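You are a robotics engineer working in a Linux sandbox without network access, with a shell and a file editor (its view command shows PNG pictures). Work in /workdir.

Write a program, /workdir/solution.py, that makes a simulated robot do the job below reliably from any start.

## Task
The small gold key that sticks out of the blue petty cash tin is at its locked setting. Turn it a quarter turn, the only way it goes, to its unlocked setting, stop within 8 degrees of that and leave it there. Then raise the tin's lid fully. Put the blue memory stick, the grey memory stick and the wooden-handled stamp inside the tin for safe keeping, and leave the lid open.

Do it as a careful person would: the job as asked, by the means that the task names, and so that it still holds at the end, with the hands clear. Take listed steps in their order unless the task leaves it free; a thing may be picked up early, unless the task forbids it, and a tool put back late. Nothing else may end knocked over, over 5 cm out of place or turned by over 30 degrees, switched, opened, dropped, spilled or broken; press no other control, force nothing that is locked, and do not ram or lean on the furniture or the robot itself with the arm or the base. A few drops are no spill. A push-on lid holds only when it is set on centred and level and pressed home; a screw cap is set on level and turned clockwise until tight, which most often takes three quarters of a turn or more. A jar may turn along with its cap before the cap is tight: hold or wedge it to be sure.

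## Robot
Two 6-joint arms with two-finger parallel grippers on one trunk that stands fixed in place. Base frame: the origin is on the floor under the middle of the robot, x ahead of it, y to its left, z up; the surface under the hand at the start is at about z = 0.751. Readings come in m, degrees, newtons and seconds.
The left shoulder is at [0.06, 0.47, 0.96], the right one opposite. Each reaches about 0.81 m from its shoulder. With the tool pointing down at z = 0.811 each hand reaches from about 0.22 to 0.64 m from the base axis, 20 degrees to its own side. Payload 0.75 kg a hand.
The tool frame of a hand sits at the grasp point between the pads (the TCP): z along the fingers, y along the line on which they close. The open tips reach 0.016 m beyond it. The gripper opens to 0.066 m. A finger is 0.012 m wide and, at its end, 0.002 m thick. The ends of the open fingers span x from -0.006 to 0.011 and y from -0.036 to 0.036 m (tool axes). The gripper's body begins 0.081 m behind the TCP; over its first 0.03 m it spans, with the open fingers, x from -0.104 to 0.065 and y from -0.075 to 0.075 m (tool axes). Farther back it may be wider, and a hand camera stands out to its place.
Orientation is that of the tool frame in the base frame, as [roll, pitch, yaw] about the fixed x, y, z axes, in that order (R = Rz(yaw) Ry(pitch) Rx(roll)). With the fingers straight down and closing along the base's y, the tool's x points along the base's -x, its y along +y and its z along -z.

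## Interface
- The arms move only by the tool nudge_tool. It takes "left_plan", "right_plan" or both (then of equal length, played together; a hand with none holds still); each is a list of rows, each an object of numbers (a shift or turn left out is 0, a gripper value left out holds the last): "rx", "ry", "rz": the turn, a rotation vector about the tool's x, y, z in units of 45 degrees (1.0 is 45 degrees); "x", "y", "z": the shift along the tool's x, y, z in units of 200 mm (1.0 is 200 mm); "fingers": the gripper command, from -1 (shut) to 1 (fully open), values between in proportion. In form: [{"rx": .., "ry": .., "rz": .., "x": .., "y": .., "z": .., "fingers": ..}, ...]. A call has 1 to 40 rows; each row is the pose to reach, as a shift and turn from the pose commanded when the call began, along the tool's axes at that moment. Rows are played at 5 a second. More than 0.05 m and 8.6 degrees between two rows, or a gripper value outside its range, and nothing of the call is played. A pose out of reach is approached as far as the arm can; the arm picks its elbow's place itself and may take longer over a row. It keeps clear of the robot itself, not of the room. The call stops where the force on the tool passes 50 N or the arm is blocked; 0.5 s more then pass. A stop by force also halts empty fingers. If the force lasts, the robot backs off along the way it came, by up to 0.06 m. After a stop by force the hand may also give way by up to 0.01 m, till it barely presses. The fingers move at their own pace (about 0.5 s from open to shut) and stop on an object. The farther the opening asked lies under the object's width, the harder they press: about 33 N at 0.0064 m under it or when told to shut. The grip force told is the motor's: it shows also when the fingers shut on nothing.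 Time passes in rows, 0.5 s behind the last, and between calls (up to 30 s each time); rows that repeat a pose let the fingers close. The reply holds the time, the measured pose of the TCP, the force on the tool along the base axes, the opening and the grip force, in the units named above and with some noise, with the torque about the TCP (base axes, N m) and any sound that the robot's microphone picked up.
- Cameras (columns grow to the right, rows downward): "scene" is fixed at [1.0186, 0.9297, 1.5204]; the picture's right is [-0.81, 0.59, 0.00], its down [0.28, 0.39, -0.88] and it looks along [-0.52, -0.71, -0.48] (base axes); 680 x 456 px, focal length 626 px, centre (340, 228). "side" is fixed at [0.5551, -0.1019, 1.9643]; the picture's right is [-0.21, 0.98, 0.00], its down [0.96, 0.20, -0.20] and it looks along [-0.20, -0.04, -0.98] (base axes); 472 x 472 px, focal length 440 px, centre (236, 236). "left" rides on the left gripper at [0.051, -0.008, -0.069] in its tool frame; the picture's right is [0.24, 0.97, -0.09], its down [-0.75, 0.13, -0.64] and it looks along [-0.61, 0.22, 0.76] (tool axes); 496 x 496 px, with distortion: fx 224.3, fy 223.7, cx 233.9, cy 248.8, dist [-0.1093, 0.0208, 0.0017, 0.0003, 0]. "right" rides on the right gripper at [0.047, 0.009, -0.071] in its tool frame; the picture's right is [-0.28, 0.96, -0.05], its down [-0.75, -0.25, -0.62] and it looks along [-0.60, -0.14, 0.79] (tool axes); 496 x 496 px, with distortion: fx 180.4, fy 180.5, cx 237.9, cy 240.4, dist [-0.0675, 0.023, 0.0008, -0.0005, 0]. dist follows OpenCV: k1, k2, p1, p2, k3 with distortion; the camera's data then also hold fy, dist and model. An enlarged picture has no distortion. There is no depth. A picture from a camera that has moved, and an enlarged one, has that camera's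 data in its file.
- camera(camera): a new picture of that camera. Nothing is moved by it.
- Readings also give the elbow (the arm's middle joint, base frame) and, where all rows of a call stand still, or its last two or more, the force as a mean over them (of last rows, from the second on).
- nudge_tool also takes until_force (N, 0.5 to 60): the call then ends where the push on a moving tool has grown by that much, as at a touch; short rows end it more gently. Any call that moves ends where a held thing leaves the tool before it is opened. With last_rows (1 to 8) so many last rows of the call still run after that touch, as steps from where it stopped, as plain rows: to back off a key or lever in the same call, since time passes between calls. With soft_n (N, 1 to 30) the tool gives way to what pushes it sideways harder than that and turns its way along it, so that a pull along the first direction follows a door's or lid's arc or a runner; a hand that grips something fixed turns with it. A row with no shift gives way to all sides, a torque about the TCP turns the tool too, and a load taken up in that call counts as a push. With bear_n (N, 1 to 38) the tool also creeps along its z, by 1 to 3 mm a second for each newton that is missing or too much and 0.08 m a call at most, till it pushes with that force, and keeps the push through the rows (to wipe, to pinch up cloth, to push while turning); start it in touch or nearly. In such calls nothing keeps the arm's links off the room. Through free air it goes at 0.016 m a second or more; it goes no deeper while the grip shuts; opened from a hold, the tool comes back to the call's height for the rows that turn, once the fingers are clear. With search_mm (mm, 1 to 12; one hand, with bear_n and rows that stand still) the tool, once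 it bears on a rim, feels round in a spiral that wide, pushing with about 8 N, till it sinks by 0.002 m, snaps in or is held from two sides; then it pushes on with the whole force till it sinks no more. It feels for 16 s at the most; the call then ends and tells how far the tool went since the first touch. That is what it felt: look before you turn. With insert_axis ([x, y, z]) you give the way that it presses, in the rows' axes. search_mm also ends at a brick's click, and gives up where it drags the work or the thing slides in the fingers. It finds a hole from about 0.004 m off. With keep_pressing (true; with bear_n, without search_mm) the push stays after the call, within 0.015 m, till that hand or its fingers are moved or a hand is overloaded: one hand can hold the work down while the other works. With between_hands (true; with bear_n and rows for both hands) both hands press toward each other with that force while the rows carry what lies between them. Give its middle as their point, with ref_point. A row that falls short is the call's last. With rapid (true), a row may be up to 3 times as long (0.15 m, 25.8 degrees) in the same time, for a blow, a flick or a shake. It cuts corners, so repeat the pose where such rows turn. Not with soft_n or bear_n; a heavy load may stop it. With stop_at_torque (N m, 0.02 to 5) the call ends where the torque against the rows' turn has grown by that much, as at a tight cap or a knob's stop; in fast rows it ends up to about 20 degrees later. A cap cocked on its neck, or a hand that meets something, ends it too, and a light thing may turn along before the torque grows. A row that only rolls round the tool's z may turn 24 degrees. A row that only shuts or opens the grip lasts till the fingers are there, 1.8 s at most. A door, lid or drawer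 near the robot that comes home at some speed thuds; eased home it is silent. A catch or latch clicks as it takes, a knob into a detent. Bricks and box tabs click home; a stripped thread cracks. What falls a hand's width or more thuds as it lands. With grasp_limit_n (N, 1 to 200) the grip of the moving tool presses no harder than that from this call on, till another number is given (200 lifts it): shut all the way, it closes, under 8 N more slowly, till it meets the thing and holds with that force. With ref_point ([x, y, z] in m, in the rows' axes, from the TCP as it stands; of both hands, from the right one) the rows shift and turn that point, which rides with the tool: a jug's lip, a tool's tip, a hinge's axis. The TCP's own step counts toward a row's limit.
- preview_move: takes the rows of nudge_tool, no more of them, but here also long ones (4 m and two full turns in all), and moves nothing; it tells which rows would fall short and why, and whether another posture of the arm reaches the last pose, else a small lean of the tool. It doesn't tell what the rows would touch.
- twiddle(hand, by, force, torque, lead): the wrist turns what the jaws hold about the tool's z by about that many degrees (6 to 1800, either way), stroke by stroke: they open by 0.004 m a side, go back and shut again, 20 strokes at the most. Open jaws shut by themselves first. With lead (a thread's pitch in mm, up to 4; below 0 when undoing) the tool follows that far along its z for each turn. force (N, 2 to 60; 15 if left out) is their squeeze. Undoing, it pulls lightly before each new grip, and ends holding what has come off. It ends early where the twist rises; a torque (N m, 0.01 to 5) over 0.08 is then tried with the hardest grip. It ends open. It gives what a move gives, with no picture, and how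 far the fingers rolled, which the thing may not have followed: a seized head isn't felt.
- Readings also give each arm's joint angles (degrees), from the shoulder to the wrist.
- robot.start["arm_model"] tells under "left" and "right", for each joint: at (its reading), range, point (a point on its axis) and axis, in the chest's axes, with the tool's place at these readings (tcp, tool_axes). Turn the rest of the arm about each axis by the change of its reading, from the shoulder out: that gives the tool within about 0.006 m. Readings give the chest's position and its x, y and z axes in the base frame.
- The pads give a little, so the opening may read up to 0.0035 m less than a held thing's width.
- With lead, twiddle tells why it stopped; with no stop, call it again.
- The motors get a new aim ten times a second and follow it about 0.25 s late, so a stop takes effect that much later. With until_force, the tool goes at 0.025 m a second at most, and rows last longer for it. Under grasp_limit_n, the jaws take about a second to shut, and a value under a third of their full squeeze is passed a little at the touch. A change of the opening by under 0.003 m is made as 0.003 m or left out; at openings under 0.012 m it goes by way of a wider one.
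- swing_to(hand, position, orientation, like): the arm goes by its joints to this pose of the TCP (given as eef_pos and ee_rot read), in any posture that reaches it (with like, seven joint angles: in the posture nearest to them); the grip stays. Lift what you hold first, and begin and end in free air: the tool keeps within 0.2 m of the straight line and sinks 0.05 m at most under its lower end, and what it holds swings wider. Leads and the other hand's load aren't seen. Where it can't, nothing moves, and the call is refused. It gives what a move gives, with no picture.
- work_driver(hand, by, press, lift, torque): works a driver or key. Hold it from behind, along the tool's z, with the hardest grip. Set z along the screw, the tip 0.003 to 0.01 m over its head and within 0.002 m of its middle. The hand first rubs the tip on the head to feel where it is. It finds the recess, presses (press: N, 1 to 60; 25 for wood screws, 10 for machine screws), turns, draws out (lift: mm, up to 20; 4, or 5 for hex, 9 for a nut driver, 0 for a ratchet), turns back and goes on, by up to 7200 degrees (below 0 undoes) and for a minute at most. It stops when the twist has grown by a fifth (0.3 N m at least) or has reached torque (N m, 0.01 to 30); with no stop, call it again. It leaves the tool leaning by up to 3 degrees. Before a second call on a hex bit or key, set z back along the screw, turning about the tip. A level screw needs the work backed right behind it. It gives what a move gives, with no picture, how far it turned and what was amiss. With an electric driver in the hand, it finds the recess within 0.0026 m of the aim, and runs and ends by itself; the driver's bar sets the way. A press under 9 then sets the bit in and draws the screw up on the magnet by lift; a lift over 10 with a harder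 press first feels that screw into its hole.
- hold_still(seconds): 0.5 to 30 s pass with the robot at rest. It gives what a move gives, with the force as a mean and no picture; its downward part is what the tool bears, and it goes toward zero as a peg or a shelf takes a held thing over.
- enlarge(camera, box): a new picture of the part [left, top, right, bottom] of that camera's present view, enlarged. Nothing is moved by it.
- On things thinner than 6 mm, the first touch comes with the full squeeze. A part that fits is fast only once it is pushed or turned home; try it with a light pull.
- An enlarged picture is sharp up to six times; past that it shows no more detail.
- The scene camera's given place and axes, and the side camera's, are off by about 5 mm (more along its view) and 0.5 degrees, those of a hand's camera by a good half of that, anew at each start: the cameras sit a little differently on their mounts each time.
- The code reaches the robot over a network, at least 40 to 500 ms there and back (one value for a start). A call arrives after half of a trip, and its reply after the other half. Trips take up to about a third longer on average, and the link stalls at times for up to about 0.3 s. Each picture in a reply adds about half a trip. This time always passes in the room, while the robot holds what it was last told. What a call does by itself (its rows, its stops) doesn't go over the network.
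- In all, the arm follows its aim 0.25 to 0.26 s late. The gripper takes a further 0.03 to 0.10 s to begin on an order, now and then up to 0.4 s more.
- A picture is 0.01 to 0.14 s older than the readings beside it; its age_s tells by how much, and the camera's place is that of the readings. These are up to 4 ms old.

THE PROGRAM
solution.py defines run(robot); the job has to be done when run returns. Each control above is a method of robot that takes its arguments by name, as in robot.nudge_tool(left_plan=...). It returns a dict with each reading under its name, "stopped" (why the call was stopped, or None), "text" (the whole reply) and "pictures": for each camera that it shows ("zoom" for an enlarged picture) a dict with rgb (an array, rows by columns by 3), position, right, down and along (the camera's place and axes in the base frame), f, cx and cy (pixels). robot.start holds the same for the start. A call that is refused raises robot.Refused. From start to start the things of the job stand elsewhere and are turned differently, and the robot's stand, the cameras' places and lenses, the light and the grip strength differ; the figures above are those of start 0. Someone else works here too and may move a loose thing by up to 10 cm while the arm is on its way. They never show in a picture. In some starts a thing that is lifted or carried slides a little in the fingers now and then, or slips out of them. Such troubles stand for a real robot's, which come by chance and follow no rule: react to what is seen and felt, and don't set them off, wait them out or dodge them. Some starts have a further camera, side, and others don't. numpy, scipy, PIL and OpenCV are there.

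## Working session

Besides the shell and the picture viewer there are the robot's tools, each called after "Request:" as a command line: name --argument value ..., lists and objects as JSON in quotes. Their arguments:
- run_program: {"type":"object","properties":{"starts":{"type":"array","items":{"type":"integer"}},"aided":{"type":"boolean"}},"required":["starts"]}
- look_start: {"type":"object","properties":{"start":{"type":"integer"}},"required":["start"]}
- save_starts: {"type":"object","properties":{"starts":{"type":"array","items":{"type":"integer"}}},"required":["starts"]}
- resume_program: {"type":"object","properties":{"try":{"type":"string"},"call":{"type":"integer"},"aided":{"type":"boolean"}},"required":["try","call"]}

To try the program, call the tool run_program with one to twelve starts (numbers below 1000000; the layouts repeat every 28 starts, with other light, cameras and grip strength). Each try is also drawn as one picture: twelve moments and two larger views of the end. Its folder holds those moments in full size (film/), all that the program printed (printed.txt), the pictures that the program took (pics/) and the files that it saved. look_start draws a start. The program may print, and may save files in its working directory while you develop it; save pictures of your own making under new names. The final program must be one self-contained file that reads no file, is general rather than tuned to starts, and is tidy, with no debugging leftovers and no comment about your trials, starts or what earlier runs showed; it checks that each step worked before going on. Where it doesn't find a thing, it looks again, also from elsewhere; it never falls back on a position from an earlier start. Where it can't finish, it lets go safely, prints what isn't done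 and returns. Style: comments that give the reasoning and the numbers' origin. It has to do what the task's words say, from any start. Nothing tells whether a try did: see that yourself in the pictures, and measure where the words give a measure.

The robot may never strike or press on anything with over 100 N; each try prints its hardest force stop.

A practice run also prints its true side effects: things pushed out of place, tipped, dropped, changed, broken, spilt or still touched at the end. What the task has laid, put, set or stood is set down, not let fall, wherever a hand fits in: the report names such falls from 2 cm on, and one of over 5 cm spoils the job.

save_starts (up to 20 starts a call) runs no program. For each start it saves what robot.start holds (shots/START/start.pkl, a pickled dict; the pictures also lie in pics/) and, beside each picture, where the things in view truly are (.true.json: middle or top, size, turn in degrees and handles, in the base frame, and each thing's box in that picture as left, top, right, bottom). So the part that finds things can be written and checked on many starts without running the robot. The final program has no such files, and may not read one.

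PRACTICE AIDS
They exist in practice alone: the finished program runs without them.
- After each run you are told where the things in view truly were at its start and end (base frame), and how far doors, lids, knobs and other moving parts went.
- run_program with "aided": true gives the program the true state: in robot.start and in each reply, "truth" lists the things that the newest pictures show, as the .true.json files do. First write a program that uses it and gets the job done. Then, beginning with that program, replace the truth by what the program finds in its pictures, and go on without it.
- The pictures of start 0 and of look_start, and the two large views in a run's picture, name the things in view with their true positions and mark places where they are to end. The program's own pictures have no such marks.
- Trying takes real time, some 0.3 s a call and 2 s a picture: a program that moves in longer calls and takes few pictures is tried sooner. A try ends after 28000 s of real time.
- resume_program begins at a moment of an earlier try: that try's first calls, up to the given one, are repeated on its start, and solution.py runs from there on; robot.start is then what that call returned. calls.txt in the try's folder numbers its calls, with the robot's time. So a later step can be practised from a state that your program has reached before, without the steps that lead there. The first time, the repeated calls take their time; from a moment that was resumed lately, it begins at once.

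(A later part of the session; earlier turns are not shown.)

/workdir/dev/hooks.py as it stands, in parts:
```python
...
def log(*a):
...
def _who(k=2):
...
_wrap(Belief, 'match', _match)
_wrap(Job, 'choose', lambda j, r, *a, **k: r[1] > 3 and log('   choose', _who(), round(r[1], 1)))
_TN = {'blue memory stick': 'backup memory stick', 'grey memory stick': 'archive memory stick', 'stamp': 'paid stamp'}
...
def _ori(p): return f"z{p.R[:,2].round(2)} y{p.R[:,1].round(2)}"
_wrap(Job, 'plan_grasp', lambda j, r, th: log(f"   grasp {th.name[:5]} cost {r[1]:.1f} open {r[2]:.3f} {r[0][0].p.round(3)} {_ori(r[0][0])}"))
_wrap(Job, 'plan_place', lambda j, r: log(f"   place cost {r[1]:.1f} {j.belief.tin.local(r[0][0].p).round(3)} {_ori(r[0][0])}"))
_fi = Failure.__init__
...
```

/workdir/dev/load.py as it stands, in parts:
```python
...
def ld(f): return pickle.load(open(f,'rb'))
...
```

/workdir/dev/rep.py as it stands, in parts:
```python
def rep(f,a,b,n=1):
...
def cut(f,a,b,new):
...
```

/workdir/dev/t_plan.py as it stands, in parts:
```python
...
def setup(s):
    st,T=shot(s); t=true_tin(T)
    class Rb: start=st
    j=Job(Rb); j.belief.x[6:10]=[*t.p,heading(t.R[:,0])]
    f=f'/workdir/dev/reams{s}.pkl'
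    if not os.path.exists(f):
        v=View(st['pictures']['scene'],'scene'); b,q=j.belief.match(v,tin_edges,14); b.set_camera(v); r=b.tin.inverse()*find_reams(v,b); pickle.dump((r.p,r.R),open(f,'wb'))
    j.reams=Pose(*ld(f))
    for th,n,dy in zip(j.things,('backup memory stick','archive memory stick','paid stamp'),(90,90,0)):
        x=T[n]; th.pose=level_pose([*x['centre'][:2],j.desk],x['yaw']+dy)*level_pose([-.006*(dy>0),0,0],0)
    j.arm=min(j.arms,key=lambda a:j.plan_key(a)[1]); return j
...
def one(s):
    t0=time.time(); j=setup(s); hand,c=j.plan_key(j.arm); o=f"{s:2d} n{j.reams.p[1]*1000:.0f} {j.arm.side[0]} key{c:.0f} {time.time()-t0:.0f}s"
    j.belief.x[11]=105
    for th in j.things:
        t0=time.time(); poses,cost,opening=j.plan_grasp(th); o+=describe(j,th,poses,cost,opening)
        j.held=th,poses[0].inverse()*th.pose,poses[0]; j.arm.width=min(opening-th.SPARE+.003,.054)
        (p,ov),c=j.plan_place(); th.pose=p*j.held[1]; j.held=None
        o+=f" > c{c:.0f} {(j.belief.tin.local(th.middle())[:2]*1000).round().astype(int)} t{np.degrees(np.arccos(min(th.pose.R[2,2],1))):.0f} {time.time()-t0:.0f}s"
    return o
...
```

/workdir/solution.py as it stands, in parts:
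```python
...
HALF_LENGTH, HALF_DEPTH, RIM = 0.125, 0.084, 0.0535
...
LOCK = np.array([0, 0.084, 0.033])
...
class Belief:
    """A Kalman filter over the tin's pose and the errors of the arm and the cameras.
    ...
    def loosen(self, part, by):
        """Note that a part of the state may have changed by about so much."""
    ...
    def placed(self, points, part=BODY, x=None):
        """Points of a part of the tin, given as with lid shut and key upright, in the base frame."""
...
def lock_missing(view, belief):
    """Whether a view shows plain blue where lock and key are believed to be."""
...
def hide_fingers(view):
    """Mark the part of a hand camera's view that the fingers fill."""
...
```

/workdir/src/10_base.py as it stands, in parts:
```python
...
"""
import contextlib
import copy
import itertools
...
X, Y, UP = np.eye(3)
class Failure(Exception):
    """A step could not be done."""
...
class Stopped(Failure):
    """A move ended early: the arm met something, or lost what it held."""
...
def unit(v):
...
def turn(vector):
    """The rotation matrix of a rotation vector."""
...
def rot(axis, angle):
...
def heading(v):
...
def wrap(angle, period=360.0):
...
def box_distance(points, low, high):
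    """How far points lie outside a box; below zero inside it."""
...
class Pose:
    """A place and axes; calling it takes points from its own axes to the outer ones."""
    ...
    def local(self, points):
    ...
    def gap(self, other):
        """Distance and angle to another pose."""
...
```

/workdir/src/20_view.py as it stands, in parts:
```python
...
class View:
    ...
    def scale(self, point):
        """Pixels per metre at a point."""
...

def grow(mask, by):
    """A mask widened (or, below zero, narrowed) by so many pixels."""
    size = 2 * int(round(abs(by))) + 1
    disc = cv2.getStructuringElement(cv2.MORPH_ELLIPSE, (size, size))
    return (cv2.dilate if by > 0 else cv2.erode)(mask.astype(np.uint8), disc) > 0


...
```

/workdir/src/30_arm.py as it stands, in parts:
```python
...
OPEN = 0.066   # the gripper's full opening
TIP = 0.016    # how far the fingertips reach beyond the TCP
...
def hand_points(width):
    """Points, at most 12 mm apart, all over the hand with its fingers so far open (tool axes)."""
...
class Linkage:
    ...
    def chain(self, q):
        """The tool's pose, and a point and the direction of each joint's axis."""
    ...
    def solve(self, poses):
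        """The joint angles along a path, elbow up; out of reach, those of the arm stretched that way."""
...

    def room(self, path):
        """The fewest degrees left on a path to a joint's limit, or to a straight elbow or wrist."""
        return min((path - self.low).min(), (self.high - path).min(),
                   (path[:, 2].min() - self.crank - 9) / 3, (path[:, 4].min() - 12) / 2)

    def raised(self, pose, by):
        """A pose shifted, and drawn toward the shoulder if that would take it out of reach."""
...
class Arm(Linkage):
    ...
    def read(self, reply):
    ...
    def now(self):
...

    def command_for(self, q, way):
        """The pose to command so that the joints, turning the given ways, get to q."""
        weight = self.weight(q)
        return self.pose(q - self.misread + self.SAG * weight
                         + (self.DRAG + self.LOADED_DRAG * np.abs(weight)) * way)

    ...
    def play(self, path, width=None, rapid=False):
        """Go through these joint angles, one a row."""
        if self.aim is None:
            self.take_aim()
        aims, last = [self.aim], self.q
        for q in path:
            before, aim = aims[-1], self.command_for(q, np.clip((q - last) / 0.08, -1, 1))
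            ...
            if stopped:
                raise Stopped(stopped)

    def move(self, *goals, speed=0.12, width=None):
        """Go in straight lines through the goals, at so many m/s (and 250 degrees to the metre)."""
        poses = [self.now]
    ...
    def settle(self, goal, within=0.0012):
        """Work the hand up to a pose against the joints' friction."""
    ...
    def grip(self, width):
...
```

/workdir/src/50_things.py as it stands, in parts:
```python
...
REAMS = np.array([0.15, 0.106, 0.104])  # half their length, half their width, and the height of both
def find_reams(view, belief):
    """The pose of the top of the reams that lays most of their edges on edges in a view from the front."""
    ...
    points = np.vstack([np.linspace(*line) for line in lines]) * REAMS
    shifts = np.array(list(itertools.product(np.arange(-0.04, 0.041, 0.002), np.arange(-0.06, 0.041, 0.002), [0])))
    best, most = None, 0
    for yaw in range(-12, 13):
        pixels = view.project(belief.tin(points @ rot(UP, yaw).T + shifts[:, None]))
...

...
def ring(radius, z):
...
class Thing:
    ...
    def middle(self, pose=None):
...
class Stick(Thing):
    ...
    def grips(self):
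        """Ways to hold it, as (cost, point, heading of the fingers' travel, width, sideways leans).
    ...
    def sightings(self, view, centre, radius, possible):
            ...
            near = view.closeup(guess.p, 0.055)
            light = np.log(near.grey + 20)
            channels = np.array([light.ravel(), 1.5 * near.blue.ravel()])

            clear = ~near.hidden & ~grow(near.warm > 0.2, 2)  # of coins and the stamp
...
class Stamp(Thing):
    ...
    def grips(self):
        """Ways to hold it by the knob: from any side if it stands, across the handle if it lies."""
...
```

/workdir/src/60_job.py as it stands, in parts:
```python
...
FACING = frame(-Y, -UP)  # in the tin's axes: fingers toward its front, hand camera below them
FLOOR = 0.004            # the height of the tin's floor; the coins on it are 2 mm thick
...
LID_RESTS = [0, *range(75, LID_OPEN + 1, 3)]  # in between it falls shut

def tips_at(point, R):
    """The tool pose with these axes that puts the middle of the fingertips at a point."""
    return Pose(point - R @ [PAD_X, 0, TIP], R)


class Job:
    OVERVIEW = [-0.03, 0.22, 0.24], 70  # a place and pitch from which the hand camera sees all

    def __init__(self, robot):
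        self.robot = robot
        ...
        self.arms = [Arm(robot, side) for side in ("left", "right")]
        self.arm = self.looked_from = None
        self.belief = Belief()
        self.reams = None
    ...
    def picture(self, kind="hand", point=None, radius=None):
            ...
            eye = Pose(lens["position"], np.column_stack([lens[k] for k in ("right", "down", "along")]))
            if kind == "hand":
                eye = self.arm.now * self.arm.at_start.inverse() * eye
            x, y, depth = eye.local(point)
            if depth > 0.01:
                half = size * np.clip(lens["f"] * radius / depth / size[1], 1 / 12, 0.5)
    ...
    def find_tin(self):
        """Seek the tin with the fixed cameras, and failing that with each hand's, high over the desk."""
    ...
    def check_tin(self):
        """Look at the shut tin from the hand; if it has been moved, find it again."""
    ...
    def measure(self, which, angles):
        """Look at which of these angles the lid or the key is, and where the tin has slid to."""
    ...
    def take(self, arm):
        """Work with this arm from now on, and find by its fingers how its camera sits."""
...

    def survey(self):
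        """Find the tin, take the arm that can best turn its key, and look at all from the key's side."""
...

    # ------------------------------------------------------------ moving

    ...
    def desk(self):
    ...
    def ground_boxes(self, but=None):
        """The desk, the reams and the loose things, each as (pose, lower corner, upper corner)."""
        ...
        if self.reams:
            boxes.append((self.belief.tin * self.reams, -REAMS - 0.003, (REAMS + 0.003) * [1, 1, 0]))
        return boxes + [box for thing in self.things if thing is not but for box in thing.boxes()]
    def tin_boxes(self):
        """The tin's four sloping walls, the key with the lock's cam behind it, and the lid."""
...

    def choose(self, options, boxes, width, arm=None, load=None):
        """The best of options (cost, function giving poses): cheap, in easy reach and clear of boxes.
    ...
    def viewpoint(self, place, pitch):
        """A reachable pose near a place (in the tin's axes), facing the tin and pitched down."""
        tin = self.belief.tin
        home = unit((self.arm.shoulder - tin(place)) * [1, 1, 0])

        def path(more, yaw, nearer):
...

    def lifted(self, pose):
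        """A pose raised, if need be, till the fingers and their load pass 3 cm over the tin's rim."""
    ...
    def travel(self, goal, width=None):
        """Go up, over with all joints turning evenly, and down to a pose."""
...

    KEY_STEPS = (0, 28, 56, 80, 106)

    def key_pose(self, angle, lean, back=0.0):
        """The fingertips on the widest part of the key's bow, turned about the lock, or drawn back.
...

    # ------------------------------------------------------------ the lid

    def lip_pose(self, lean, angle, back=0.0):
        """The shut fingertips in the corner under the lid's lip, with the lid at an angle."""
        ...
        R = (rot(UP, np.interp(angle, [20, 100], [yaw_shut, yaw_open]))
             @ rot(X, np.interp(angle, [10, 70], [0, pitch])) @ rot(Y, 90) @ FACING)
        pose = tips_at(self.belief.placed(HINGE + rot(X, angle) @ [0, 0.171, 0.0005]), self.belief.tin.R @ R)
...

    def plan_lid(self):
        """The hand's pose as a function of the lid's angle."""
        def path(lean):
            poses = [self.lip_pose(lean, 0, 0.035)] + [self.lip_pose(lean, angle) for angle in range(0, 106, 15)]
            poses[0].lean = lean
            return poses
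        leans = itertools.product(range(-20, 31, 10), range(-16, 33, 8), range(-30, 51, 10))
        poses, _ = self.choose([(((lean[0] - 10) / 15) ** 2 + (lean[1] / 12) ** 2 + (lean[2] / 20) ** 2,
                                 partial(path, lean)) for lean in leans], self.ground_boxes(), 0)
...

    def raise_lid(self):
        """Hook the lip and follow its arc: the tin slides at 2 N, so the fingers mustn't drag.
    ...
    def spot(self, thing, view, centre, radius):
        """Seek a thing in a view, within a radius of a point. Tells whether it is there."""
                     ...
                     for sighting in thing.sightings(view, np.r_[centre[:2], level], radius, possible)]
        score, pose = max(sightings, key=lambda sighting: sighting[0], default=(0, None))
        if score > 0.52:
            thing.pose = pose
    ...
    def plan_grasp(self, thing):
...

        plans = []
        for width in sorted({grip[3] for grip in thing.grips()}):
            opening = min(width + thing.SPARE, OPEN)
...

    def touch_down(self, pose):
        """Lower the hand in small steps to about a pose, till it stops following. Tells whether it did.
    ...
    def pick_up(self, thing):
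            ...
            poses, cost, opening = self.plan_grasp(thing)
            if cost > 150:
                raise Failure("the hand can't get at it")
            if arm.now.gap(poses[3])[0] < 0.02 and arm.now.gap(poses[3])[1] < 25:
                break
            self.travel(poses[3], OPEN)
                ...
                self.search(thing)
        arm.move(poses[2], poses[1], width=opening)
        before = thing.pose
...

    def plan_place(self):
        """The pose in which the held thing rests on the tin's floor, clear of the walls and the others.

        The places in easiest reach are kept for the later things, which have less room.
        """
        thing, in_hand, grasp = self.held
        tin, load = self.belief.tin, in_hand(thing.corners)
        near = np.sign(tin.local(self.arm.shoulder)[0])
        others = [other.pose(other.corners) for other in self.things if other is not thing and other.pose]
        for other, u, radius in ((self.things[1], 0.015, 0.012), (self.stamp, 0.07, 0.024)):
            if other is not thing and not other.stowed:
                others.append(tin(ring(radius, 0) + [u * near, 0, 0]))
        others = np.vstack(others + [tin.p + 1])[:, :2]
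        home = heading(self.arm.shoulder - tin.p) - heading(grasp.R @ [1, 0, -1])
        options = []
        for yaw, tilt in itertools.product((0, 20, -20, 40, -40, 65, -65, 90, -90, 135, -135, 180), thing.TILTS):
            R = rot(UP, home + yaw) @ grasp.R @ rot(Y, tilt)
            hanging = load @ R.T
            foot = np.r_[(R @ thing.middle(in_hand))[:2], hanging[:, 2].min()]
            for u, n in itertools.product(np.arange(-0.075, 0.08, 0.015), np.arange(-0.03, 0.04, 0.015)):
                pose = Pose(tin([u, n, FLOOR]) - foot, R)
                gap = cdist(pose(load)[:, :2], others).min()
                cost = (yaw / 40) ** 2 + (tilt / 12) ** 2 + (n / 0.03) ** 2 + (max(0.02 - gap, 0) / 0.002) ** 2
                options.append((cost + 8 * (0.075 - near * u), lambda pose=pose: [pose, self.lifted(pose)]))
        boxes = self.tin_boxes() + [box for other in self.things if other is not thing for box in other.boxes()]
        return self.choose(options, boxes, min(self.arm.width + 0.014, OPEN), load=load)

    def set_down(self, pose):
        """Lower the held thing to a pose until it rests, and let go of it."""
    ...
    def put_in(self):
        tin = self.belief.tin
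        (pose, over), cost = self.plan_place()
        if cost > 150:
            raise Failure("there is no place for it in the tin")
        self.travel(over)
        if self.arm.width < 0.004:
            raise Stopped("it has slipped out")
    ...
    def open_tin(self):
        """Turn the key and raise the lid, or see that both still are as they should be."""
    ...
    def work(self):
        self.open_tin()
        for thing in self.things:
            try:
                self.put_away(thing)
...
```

```bash
cd /workdir && cp -r src dev/src_bak2 && python - <<'E'
exec(open('dev/rep.py').read())
J='60_job.py'
cut(J,"    def choose(","    def lifted(",'''    def choose(self, path, options, boxes, width, arm=None, load=()):
        """The option (cost, arguments) whose path is cheap, in easy reach and clear of the boxes.

        Gives its arguments and its whole cost. A joint at its limit adds 25, and a touch TOUCH.
        """
        arm, hand = arm or self.arm, hand_points(width)
        points = np.vstack([hand, *load])
        # All should keep 1 cm off, but for the fingertips; the forearm is 6 cm thick.
        margins = np.r_[np.minimum(0.2 * (TIP - hand[:, 2]), 0.01), [0.01] * len(load), [0.04] * 16]
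        best, least = None, np.inf
        for cost, arguments in sorted(options, key=lambda option: option[0]):
            if cost >= least:
                break
            poses = path(*arguments)
            angles = arm.solve(poses)
            cost += max(0, 5 - arm.room(angles)) ** 2
            crowding = 0
            for pose, q in zip(poses, angles):
                if cost + crowding >= least:
                    break
                body = np.vstack([pose(points), np.linspace(*arm.chain(q)[1][2:4], 16)])
                lack = max((margins - box_distance(place.local(body), low, high)).max() for place, low, high in boxes)
                crowding = max(crowding, TOUCH * (max(lack, 0) / 0.01) ** 2)
            if cost + crowding < least:
                best, least = arguments, cost + crowding
        return best, least

    def look_from(self, place, pitch):
        """Go to a reachable pose near a place (in the tin's axes), facing the tin and pitched down."""
        tin = self.belief.tin
        home = unit((self.arm.shoulder - tin(place)) * [1, 1, 0])

        def path(more, yaw, nearer):
            return [Pose(tin(place) + home * nearer, tin.R @ rot(UP, yaw) @ rot(X, pitch + more) @ FACING)]
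        ways = itertools.product(range(-30, 31, 10), range(-40, 61, 10), (0, 0.03, 0.06, 0.1, 0.15))
        way, _ = self.choose(path, priced(ways, [15, 20, 0.04]), self.tin_boxes(), OPEN)
        self.travel(*path(*way), OPEN)

''')
s=open('src/'+J).read()
import re
s=re.sub(r"self\.travel\(self\.viewpoint\((.*)\), OPEN\)",r"self.look_from(\1)",s)
open('src/'+J,'w').write(s)
rep(J,"\n\ndef tips_at(",'''TOUCH = 44               # what a plan costs in which the hand just touches something


def priced(choices, scales):
    """Options for Job.choose: each number of a choice costs 1 where it equals its scale."""
    return [(np.sum(np.divide(choice, scales) ** 2), choice) for choice in choices]


def tips_at(''')
cut(J,"    KEY_STEPS =","    # ------------------------------------------------------------ the lid",'''    def key_pose(self, first, lean, angle, back=0.0):
        """The fingertips on the widest part of the key's bow, turned about the lock, or drawn back."""
        R = rot(UP, lean) @ rot(Y, max(angle, first)) @ FACING
        return tips_at(self.belief.placed(LOCK + Y * (0.014 + back)), self.belief.tin.R @ R)

    def plan_key(self, arm):
        """The wrist's first angle and the hand's lean, both nought if the arm reaches, and the cost."""
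        def path(first, lean):
            return [self.key_pose(first, lean, angle, 0.004) for angle in range(0, 121, 30)]
        return self.choose(path, priced(itertools.product(range(0, 25, 4), range(-16, 17)), [8, 2]),
                           self.ground_boxes(), 0.02, arm)

    def face_key(self):
        """Bring the half-open fingers up to the key. Gives the plan for turning it, and its angle."""
        self.look_from([0, 0.165, 0.1], 25)
        self.check_tin()
        plan, _ = self.plan_key(self.arm)
        pose = self.key_pose(*plan, min(self.belief.x[Belief.KEY_ANGLE], 97))
        self.arm.move(self.arm.raised(pose, self.belief.tin.R @ [0, 0.025, 0.01]), width=0.04)
        return plan, self.measure(Belief.KEY_ANGLE, KEY_RESTS)

    def turn_key(self):
        """The lock is stiff over its first 10 degrees and then almost free up to its stop at 90.

        The key has 8 degrees of play and winds up by some 30 more before a stiff lock gives,
        which it does more readily to a brisk turn. Past 60 it would twist out of its slot.
        A picture gives its angle only within some 12 degrees, so it is the stop that sets it.
        """
        arm = self.arm
        plan, angle = self.face_key()
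        for _ in range(12):
            if angle > 78:
                return
            hand = partial(self.key_pose, *plan)
            locked = angle < 22  # a key that hasn't moved the lock springs back
            arm.move(hand(0 if locked else angle), speed=0.1)
            arm.settle(hand(0 if locked else angle))
            arm.grip(0)
            if locked:
                # Pushing in by 2 mm keeps the key home. A leaning hand swings the tin round to
                # it, and pushes farther so that no corner of the tin swings out over the desk.
                angle, push = 40, 0.002 + HALF_LENGTH * np.radians(abs(plan[1]))
                arm.play(arm.solve([hand(to, -push) for to in (24, 48, 56, 46, angle)]), rapid=True)
            else:
                # Go well up against the stop, then back to where no twist is left in the key.
                arm.move(*[hand(to) for to in (*range(int(angle) + 7, 116, 7), 116, 116, 106, 98)], speed=0.16)
                angle, push = 98, 0
            arm.grip(0.04)
            if angle > 90 or abs(plan[1]) > 2:
                arm.move(arm.raised(hand(angle), self.belief.tin.R @ Y * (0.025 - push)), speed=0.06)
            if abs(plan[1]) > 2:
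                self.belief.loosen(Belief.TIN, [0.015, 0.015, 0, 6])
                plan, angle = self.face_key()
            else:
                angle = self.measure(Belief.KEY_ANGLE, KEY_RESTS)
        raise Failure("the key won't turn")

''')
rep(J,"TOUCH = 44 ","KEY_RESTS = range(0, 101, 5)\nTOUCH = 44 ")
cut(J,"    def plan_lid(","    def raise_lid(",'''    def plan_lid(self):
        """The hand's pose as a function of the lid's angle."""
        def path(*lean):
            return [self.lip_pose(lean, 0, 0.035)] + [self.lip_pose(lean, angle) for angle in range(0, 106, 15)]
        leans = itertools.product(range(-30, 21, 10), range(-16, 33, 8), range(-30, 51, 10))
        return partial(self.lip_pose, self.choose(path, priced(leans, [15, 12, 20]), self.ground_boxes(), 0)[0])

''')
rep(J,"[10, 70], [0, pitch]","[10, 70], [0, 10 + pitch]")
cut(J,"        plans = []\n","    def touch_down(",'''        best = None, np.inf, OPEN
        for width in sorted({grip[3] for grip in thing.grips()}):
            opening = min(width + thing.SPARE, OPEN)
            options = [(cost + ((pitch - 25) / 15) ** 2 + (lean / 8) ** 2 + 3 * drift + (wrap(way - now) / 120) ** 2,
                        (drift, point, way, opening, pitch, lean))
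                       for cost, point, way, size, leans in thing.grips() if size == width
                       for pitch in range(-20, 46, 5) for lean in leans for drift in (0, 0.3)]
            if best[1] > min(cost for cost, _ in options):
                grasp, cost = self.choose(path, options, self.ground_boxes(thing) + self.tin_boxes(), opening)
                if cost < best[1]:
                    best = path(*grasp), cost, opening
        return best

''')
rep(J,'''            if cost > 150:
                raise Failure("the hand can't get at it")
            if arm.now.gap(poses[3])[0] < 0.02 and arm.now.gap(poses[3])[1] < 25:
''','''            if cost > 1.5 * TOUCH:
                raise Failure("the hand can't get at it")
            if np.all(np.less(arm.now.gap(poses[3]), [0.045, 30])):
''')
rep(J,"        arm.move(poses[2], poses[1], width=opening)","        arm.move(*poses[3:0:-1], width=opening)")
cut(J,"    def plan_place(","    def set_down(",'''    def plan_place(self):
        """The pose in which the held thing rests on the tin's floor, clear of the walls and the others.

        The stamp has to be set down upright, so the end of the tin that is nearest is kept for it.
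        """
        thing, in_hand, grasp = self.held
        tin, load = self.belief.tin, in_hand(thing.corners)
        near = np.sign(tin.local(self.arm.shoulder)[0])
        others = [other.pose(other.corners) for other in self.things if other.stowed]
        if thing is not self.stamp:
            others += [tin(ring(radius, 0) + [0.07 * near, 0, 0]) for radius in (0.015, 0.032)]
        others, wanted = np.vstack(others + [tin.p + 1])[:, :2], 0.02 if thing is self.stamp else 0.012
        home = heading(self.arm.shoulder - tin.p) - heading(grasp.R @ [1, 0, -1])
        options = []
        for yaw, tilt in itertools.product((0, 20, -20, 40, -40, 65, -65, 90, -90, 135, -135, 180), thing.TILTS):
            R = rot(UP, home + yaw) @ grasp.R @ rot(Y, tilt)
            foot = np.r_[(R @ thing.middle(in_hand))[:2], (load @ R[2]).min()]
            for u, n in itertools.product(np.arange(-0.075, 0.08, 0.015), np.arange(-0.03, 0.04, 0.015)):
                pose = Pose(tin([u, n, FLOOR]) - foot, R)
                lack = max(wanted - cdist(pose(load)[:, :2], others).min(), 0)
                cost = (yaw / 40) ** 2 + (tilt / 12) ** 2 + (n / 0.03) ** 2 + (lack / 0.002) ** 2
                options.append((cost + 8 * (0.075 - near * u), [pose]))
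        boxes = self.tin_boxes() + (self.stamp.boxes() if self.stamp.stowed else [])
        (pose,), cost = self.choose(lambda pose: [pose, self.lifted(pose)], options, boxes,
                                    min(self.arm.width + 0.014, OPEN), load=load)
        return pose, cost

''')
rep(J,'''        (pose, over), cost = self.plan_place()
        if cost > 150:
            raise Failure("there is no place for it in the tin")
        self.travel(over)
''','''        pose, cost = self.plan_place()
        if cost > 2 * TOUCH:
            raise Failure("there is no place for it in the tin")
        self.travel(self.lifted(pose))
''')
# reams in the base frame, refreshed at each survey
cut(J,"    def survey(self):","    # ------------------------------------------------------------ moving",'''    def approach_tin(self):
        """Find the shut tin, take the arm that can best turn its key, and look from the key's side."""
        self.belief.x[Belief.LID_ANGLE] = 0
        wrong_side = lock_missing(self.find_tin(), self.belief)
        for _ in range(2):
            self.belief.x[Belief.YAW] += 180 * wrong_side
            self.take(min(self.arms, key=lambda arm: self.plan_key(arm)[1]))
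            self.look_from(*OVERVIEW)
            wrong_side = lock_missing(self.check_tin(), self.belief)
            if not wrong_side:
                return
        raise Failure("the key wasn't found")

    def survey(self):
        """Look at the tin, its lid, the reams and the loose things from above."""
        if self.reams is None:
            self.approach_tin()
        else:
            self.look_from(*OVERVIEW)
            try:
                self.measure(Belief.LID_ANGLE, LID_RESTS)
            except Failure:
                self.approach_tin()
        self.reams = find_reams(self.view, self.belief)
        for thing in self.things:
            if not thing.handled:
                self.spot(thing, self.view, self.belief.placed([0, 0.15, 0]), 0.33)

''')
rep(J,"class Job:\n    OVERVIEW = [-0.03, 0.22, 0.24], 70  # a place and pitch from which the hand camera sees all\n\n","class Job:\n")
rep(J,"KEY_RESTS = ","OVERVIEW = [-0.03, 0.22, 0.24], 70  # a place and pitch from which the hand camera sees all\nKEY_RESTS = ")
rep(J,"        if kind == \"hand\":\n            hide_fingers(view)\n","        if kind == \"hand\":\n            hide_fingers(view)\n        self.view = view\n")
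rep(J,"        self.arm = self.looked_from = None\n","        self.arm = self.looked_from = self.view = None\n")
rep(J,"self.belief.tin * self.reams, -REAMS","self.reams, -REAMS")
rep(J,"        tin = self.belief.tin\n        reams = tin * self.reams\n","        tin, reams = self.belief.tin, self.reams\n")
rep(J,"        self.open_tin()\n        for thing","        self.open_tin()\n        self.survey()\n        for thing")
rep('10_base.py',"import contextlib\n","")
rep('50_things.py',"range(-12, 13)","range(-20, 21)")
rep('50_things.py',"np.arange(-0.04, 0.041, 0.002), np.arange(-0.06, 0.041, 0.002)","np.arange(-0.06, 0.061, 0.002), np.arange(-0.06, 0.041, 0.002)")
# arm guards
rep('30_arm.py','''                raise Stopped(stopped)
''','''                raise Stopped(stopped)
        if self.now.gap(self.pose(last))[0] > 0.025:  # friction alone leaves it half as far off
            raise Stopped("something is in the arm's way")
''')
rep('30_arm.py','''    def command_for(self, q, way):''','''    def room(self, path):
        """The limits hold both for the true angles and for those read."""
        return min(super().room(path), super().room(path - self.misread))

    def command_for(self, q, way):''')
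# stick score
rep('50_things.py',"            light = np.log(near.grey + 20)\n","            light = np.log(near.grey + 20)\n            light -= shading(light, ~near.hidden)\n")
rep('20_view.py',"def grow(mask, by):",'''def shading(image, mask):
    """The smooth part of an image, from the pixels of a mask."""
    total, weight = (cv2.GaussianBlur(np.float32(part), (0, 0), 12) for part in (image * mask, mask))
    return total / (weight + 1e-6)


def grow(mask, by):''')
rep(J,'''        score, pose = max(sightings, key=lambda sighting: sighting[0], default=(0, None))
''','''        if thing.pose:  # less is needed to believe that it still is where it was
            sightings = [(score + 0.12 * (pose.gap(thing.pose)[0] < 0.015), pose) for score, pose in sightings]
        score, pose = max(sightings, key=lambda sighting: sighting[0], default=(0, None))
''')
s=open('dev/t_plan.py').read()
s=s.replace("j.reams=Pose(*ld(f))","j.reams=j.belief.tin*Pose(*ld(f))").replace("(p,ov),c=j.plan_place();","p,c=j.plan_place(); th.stowed=True;").replace("n{j.reams.p[1]*1000:.0f} ","").replace("key{c:.0f}","key{c:.0f}{hand if c>1 else ''}")
open('dev/t_plan.py','w').write(s)
s=open('dev/hooks.py').read()
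s=s.replace("j.belief.tin.local(r[0][0].p).round(3)} {_ori(r[0][0])}","j.belief.tin.local(r[0].p).round(3)} {_ori(r[0])}").replace("r[1] > 3 and log('   choose', _who(), round(r[1], 1))","3 < r[1] < 150 and 'grasp' not in _who() and 'place' not in _who() and log('   choose', _who(), r[0], round(r[1], 1))")
open('dev/hooks.py','w').write(s)
E
cat src/*.py dev/hooks.py > solution.py; OMP_NUM_THREADS=1 python dev/t_plan.py | sed -E 's/ o[0-9]+ p[^>]*>/>/g; s/ 0s//g; s/ \[[^]]*\] t[0-9]+//g; s/ (blue|grey|stam)//g' | paste - - ; OMP_NUM_THREADS=1 python dev/t_things.py 0 runs/021_start24/v{03,19,20,22,23,24}.pkl runs/020_start2/v{03,20,21,30,89}.pkl
```

```text
0 l key0 | c0> c2 | c0> c3 | c0> c0	1 l key0 | c0> c3 | c1> c3 | c0> c1
2 l key0 | c0> c1 | c0> c2 | c0> c1	3 l key0 | c0> c1 | c0> c2 | c0> c0
4 l key0 | c2> c0 | c0> c2 | c0> c0	5 l key0 | c1> c1 | c1> c1 | c0> c0
6 l key0 | c0> c2 | c0> c3 | c0> c0	7 l key0 | c1> c2 | c0> c1 | c0> c0
8 l key0 | c1> c1 | c2> c3 | c0> c0	9 l key0 | c3> c1 | c0> c1 | c0> c0
10 l key0 | c0> c6 | c1> c3 | c0> c1	11 l key0 | c0> c2 | c1> c2 | c0> c0
12 l key2(12, -1) | c2> c0 | c1> c1 | c0> c0	13 l key0 | c3> c2 | c0> c3 | c0> c0
14 l key0 | c0> c1 | c0> c5 | c0> c0	15 l key0 | c0> c1 | c0> c3 | c0> c0
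16 l key0 | c1> c1 | c1> c2 | c0> c0	17 l key0 | c2> c2 | c2> c12 | c0> c0
18 r key42(0, 11) | c2> c1 | c4> c2 | c0> c0	19 l key0 | c3> c1 | c1> c2 | c0> c0
20 l key0 | c0> c1 | c0> c3 | c0> c1	21 l key0 | c0> c1 | c1> c2 | c0> c1
22 l key0 | c2> c1 | c0> c4 | c0> c0	23 l key0 | c1> c1 | c2> c2 | c0> c1
24 l key0 | c7> c2 1s | c3> c2 | c0> c0	25 l key0 | c0> c3 | c0> c7 | c0> c0
26 l key0 | c3> c1 | c0> c2 | c0> c1	27 r key0 | c1> c1 | c0> c2 | c0> c0
24/v03       .5s | b 1.00 R.74 y1 L.43 b.19 g.03 c.29 | a .73 R.51 y1 L.26 b.02 g.04 c.33
24/v19       .5s | a .78 R.54 y-180 L.28 b.04 g.04 c.37
24/v20       .5s | a .77 R.54 y-0 L.27 b.04 g.04 c.34
24/v22       .5s | a .75 R.53 y-0 L.26 b.04 g.04 c.37 | X .24 R.30 [ 35 -12 -10]L.18 b.01 g.31 c2.03
24/v23       .4s | a .66 R.45 y-1 L.25 b.03 g.03 c.38
24/v24       .7s | a .75 R.54 y0 L.25 b.03 g.04 c.30
2/v03        .5s | b 1.07 R.80 y-2 L.42 b.23 g.03 c.17 | a .82 R.61 y-1 L.25 b.03 g.04 c.25
2/v20        .7s | b 1.02 R.79 y2 L.53 b.29 g.08 c.26 | X .42 R.31 [-8  7  1]L.21 b.31 g.10 c1.11
2/v21        .8s | a .81 R.60 y-1 L.24 b.03 g.03 c.25 | b .71 R.53 y-0 L.43 b.22 g.12 c.34
2/v30        .5s | a .74 R.54 y-2 L.23 b.04 g.03 c.32
2/v89        .5s | a .70 R.51 y-2 L.21 b.04 g.03 c.34
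```

```bash
cd /workdir && sed -i 's/range(-16, 17)), \[8, 2\])/range(-16, 17)), [8, 1.5])/' src/60_job.py && cat src/*.py dev/hooks.py > solution.py
```

```text
(no output)
```

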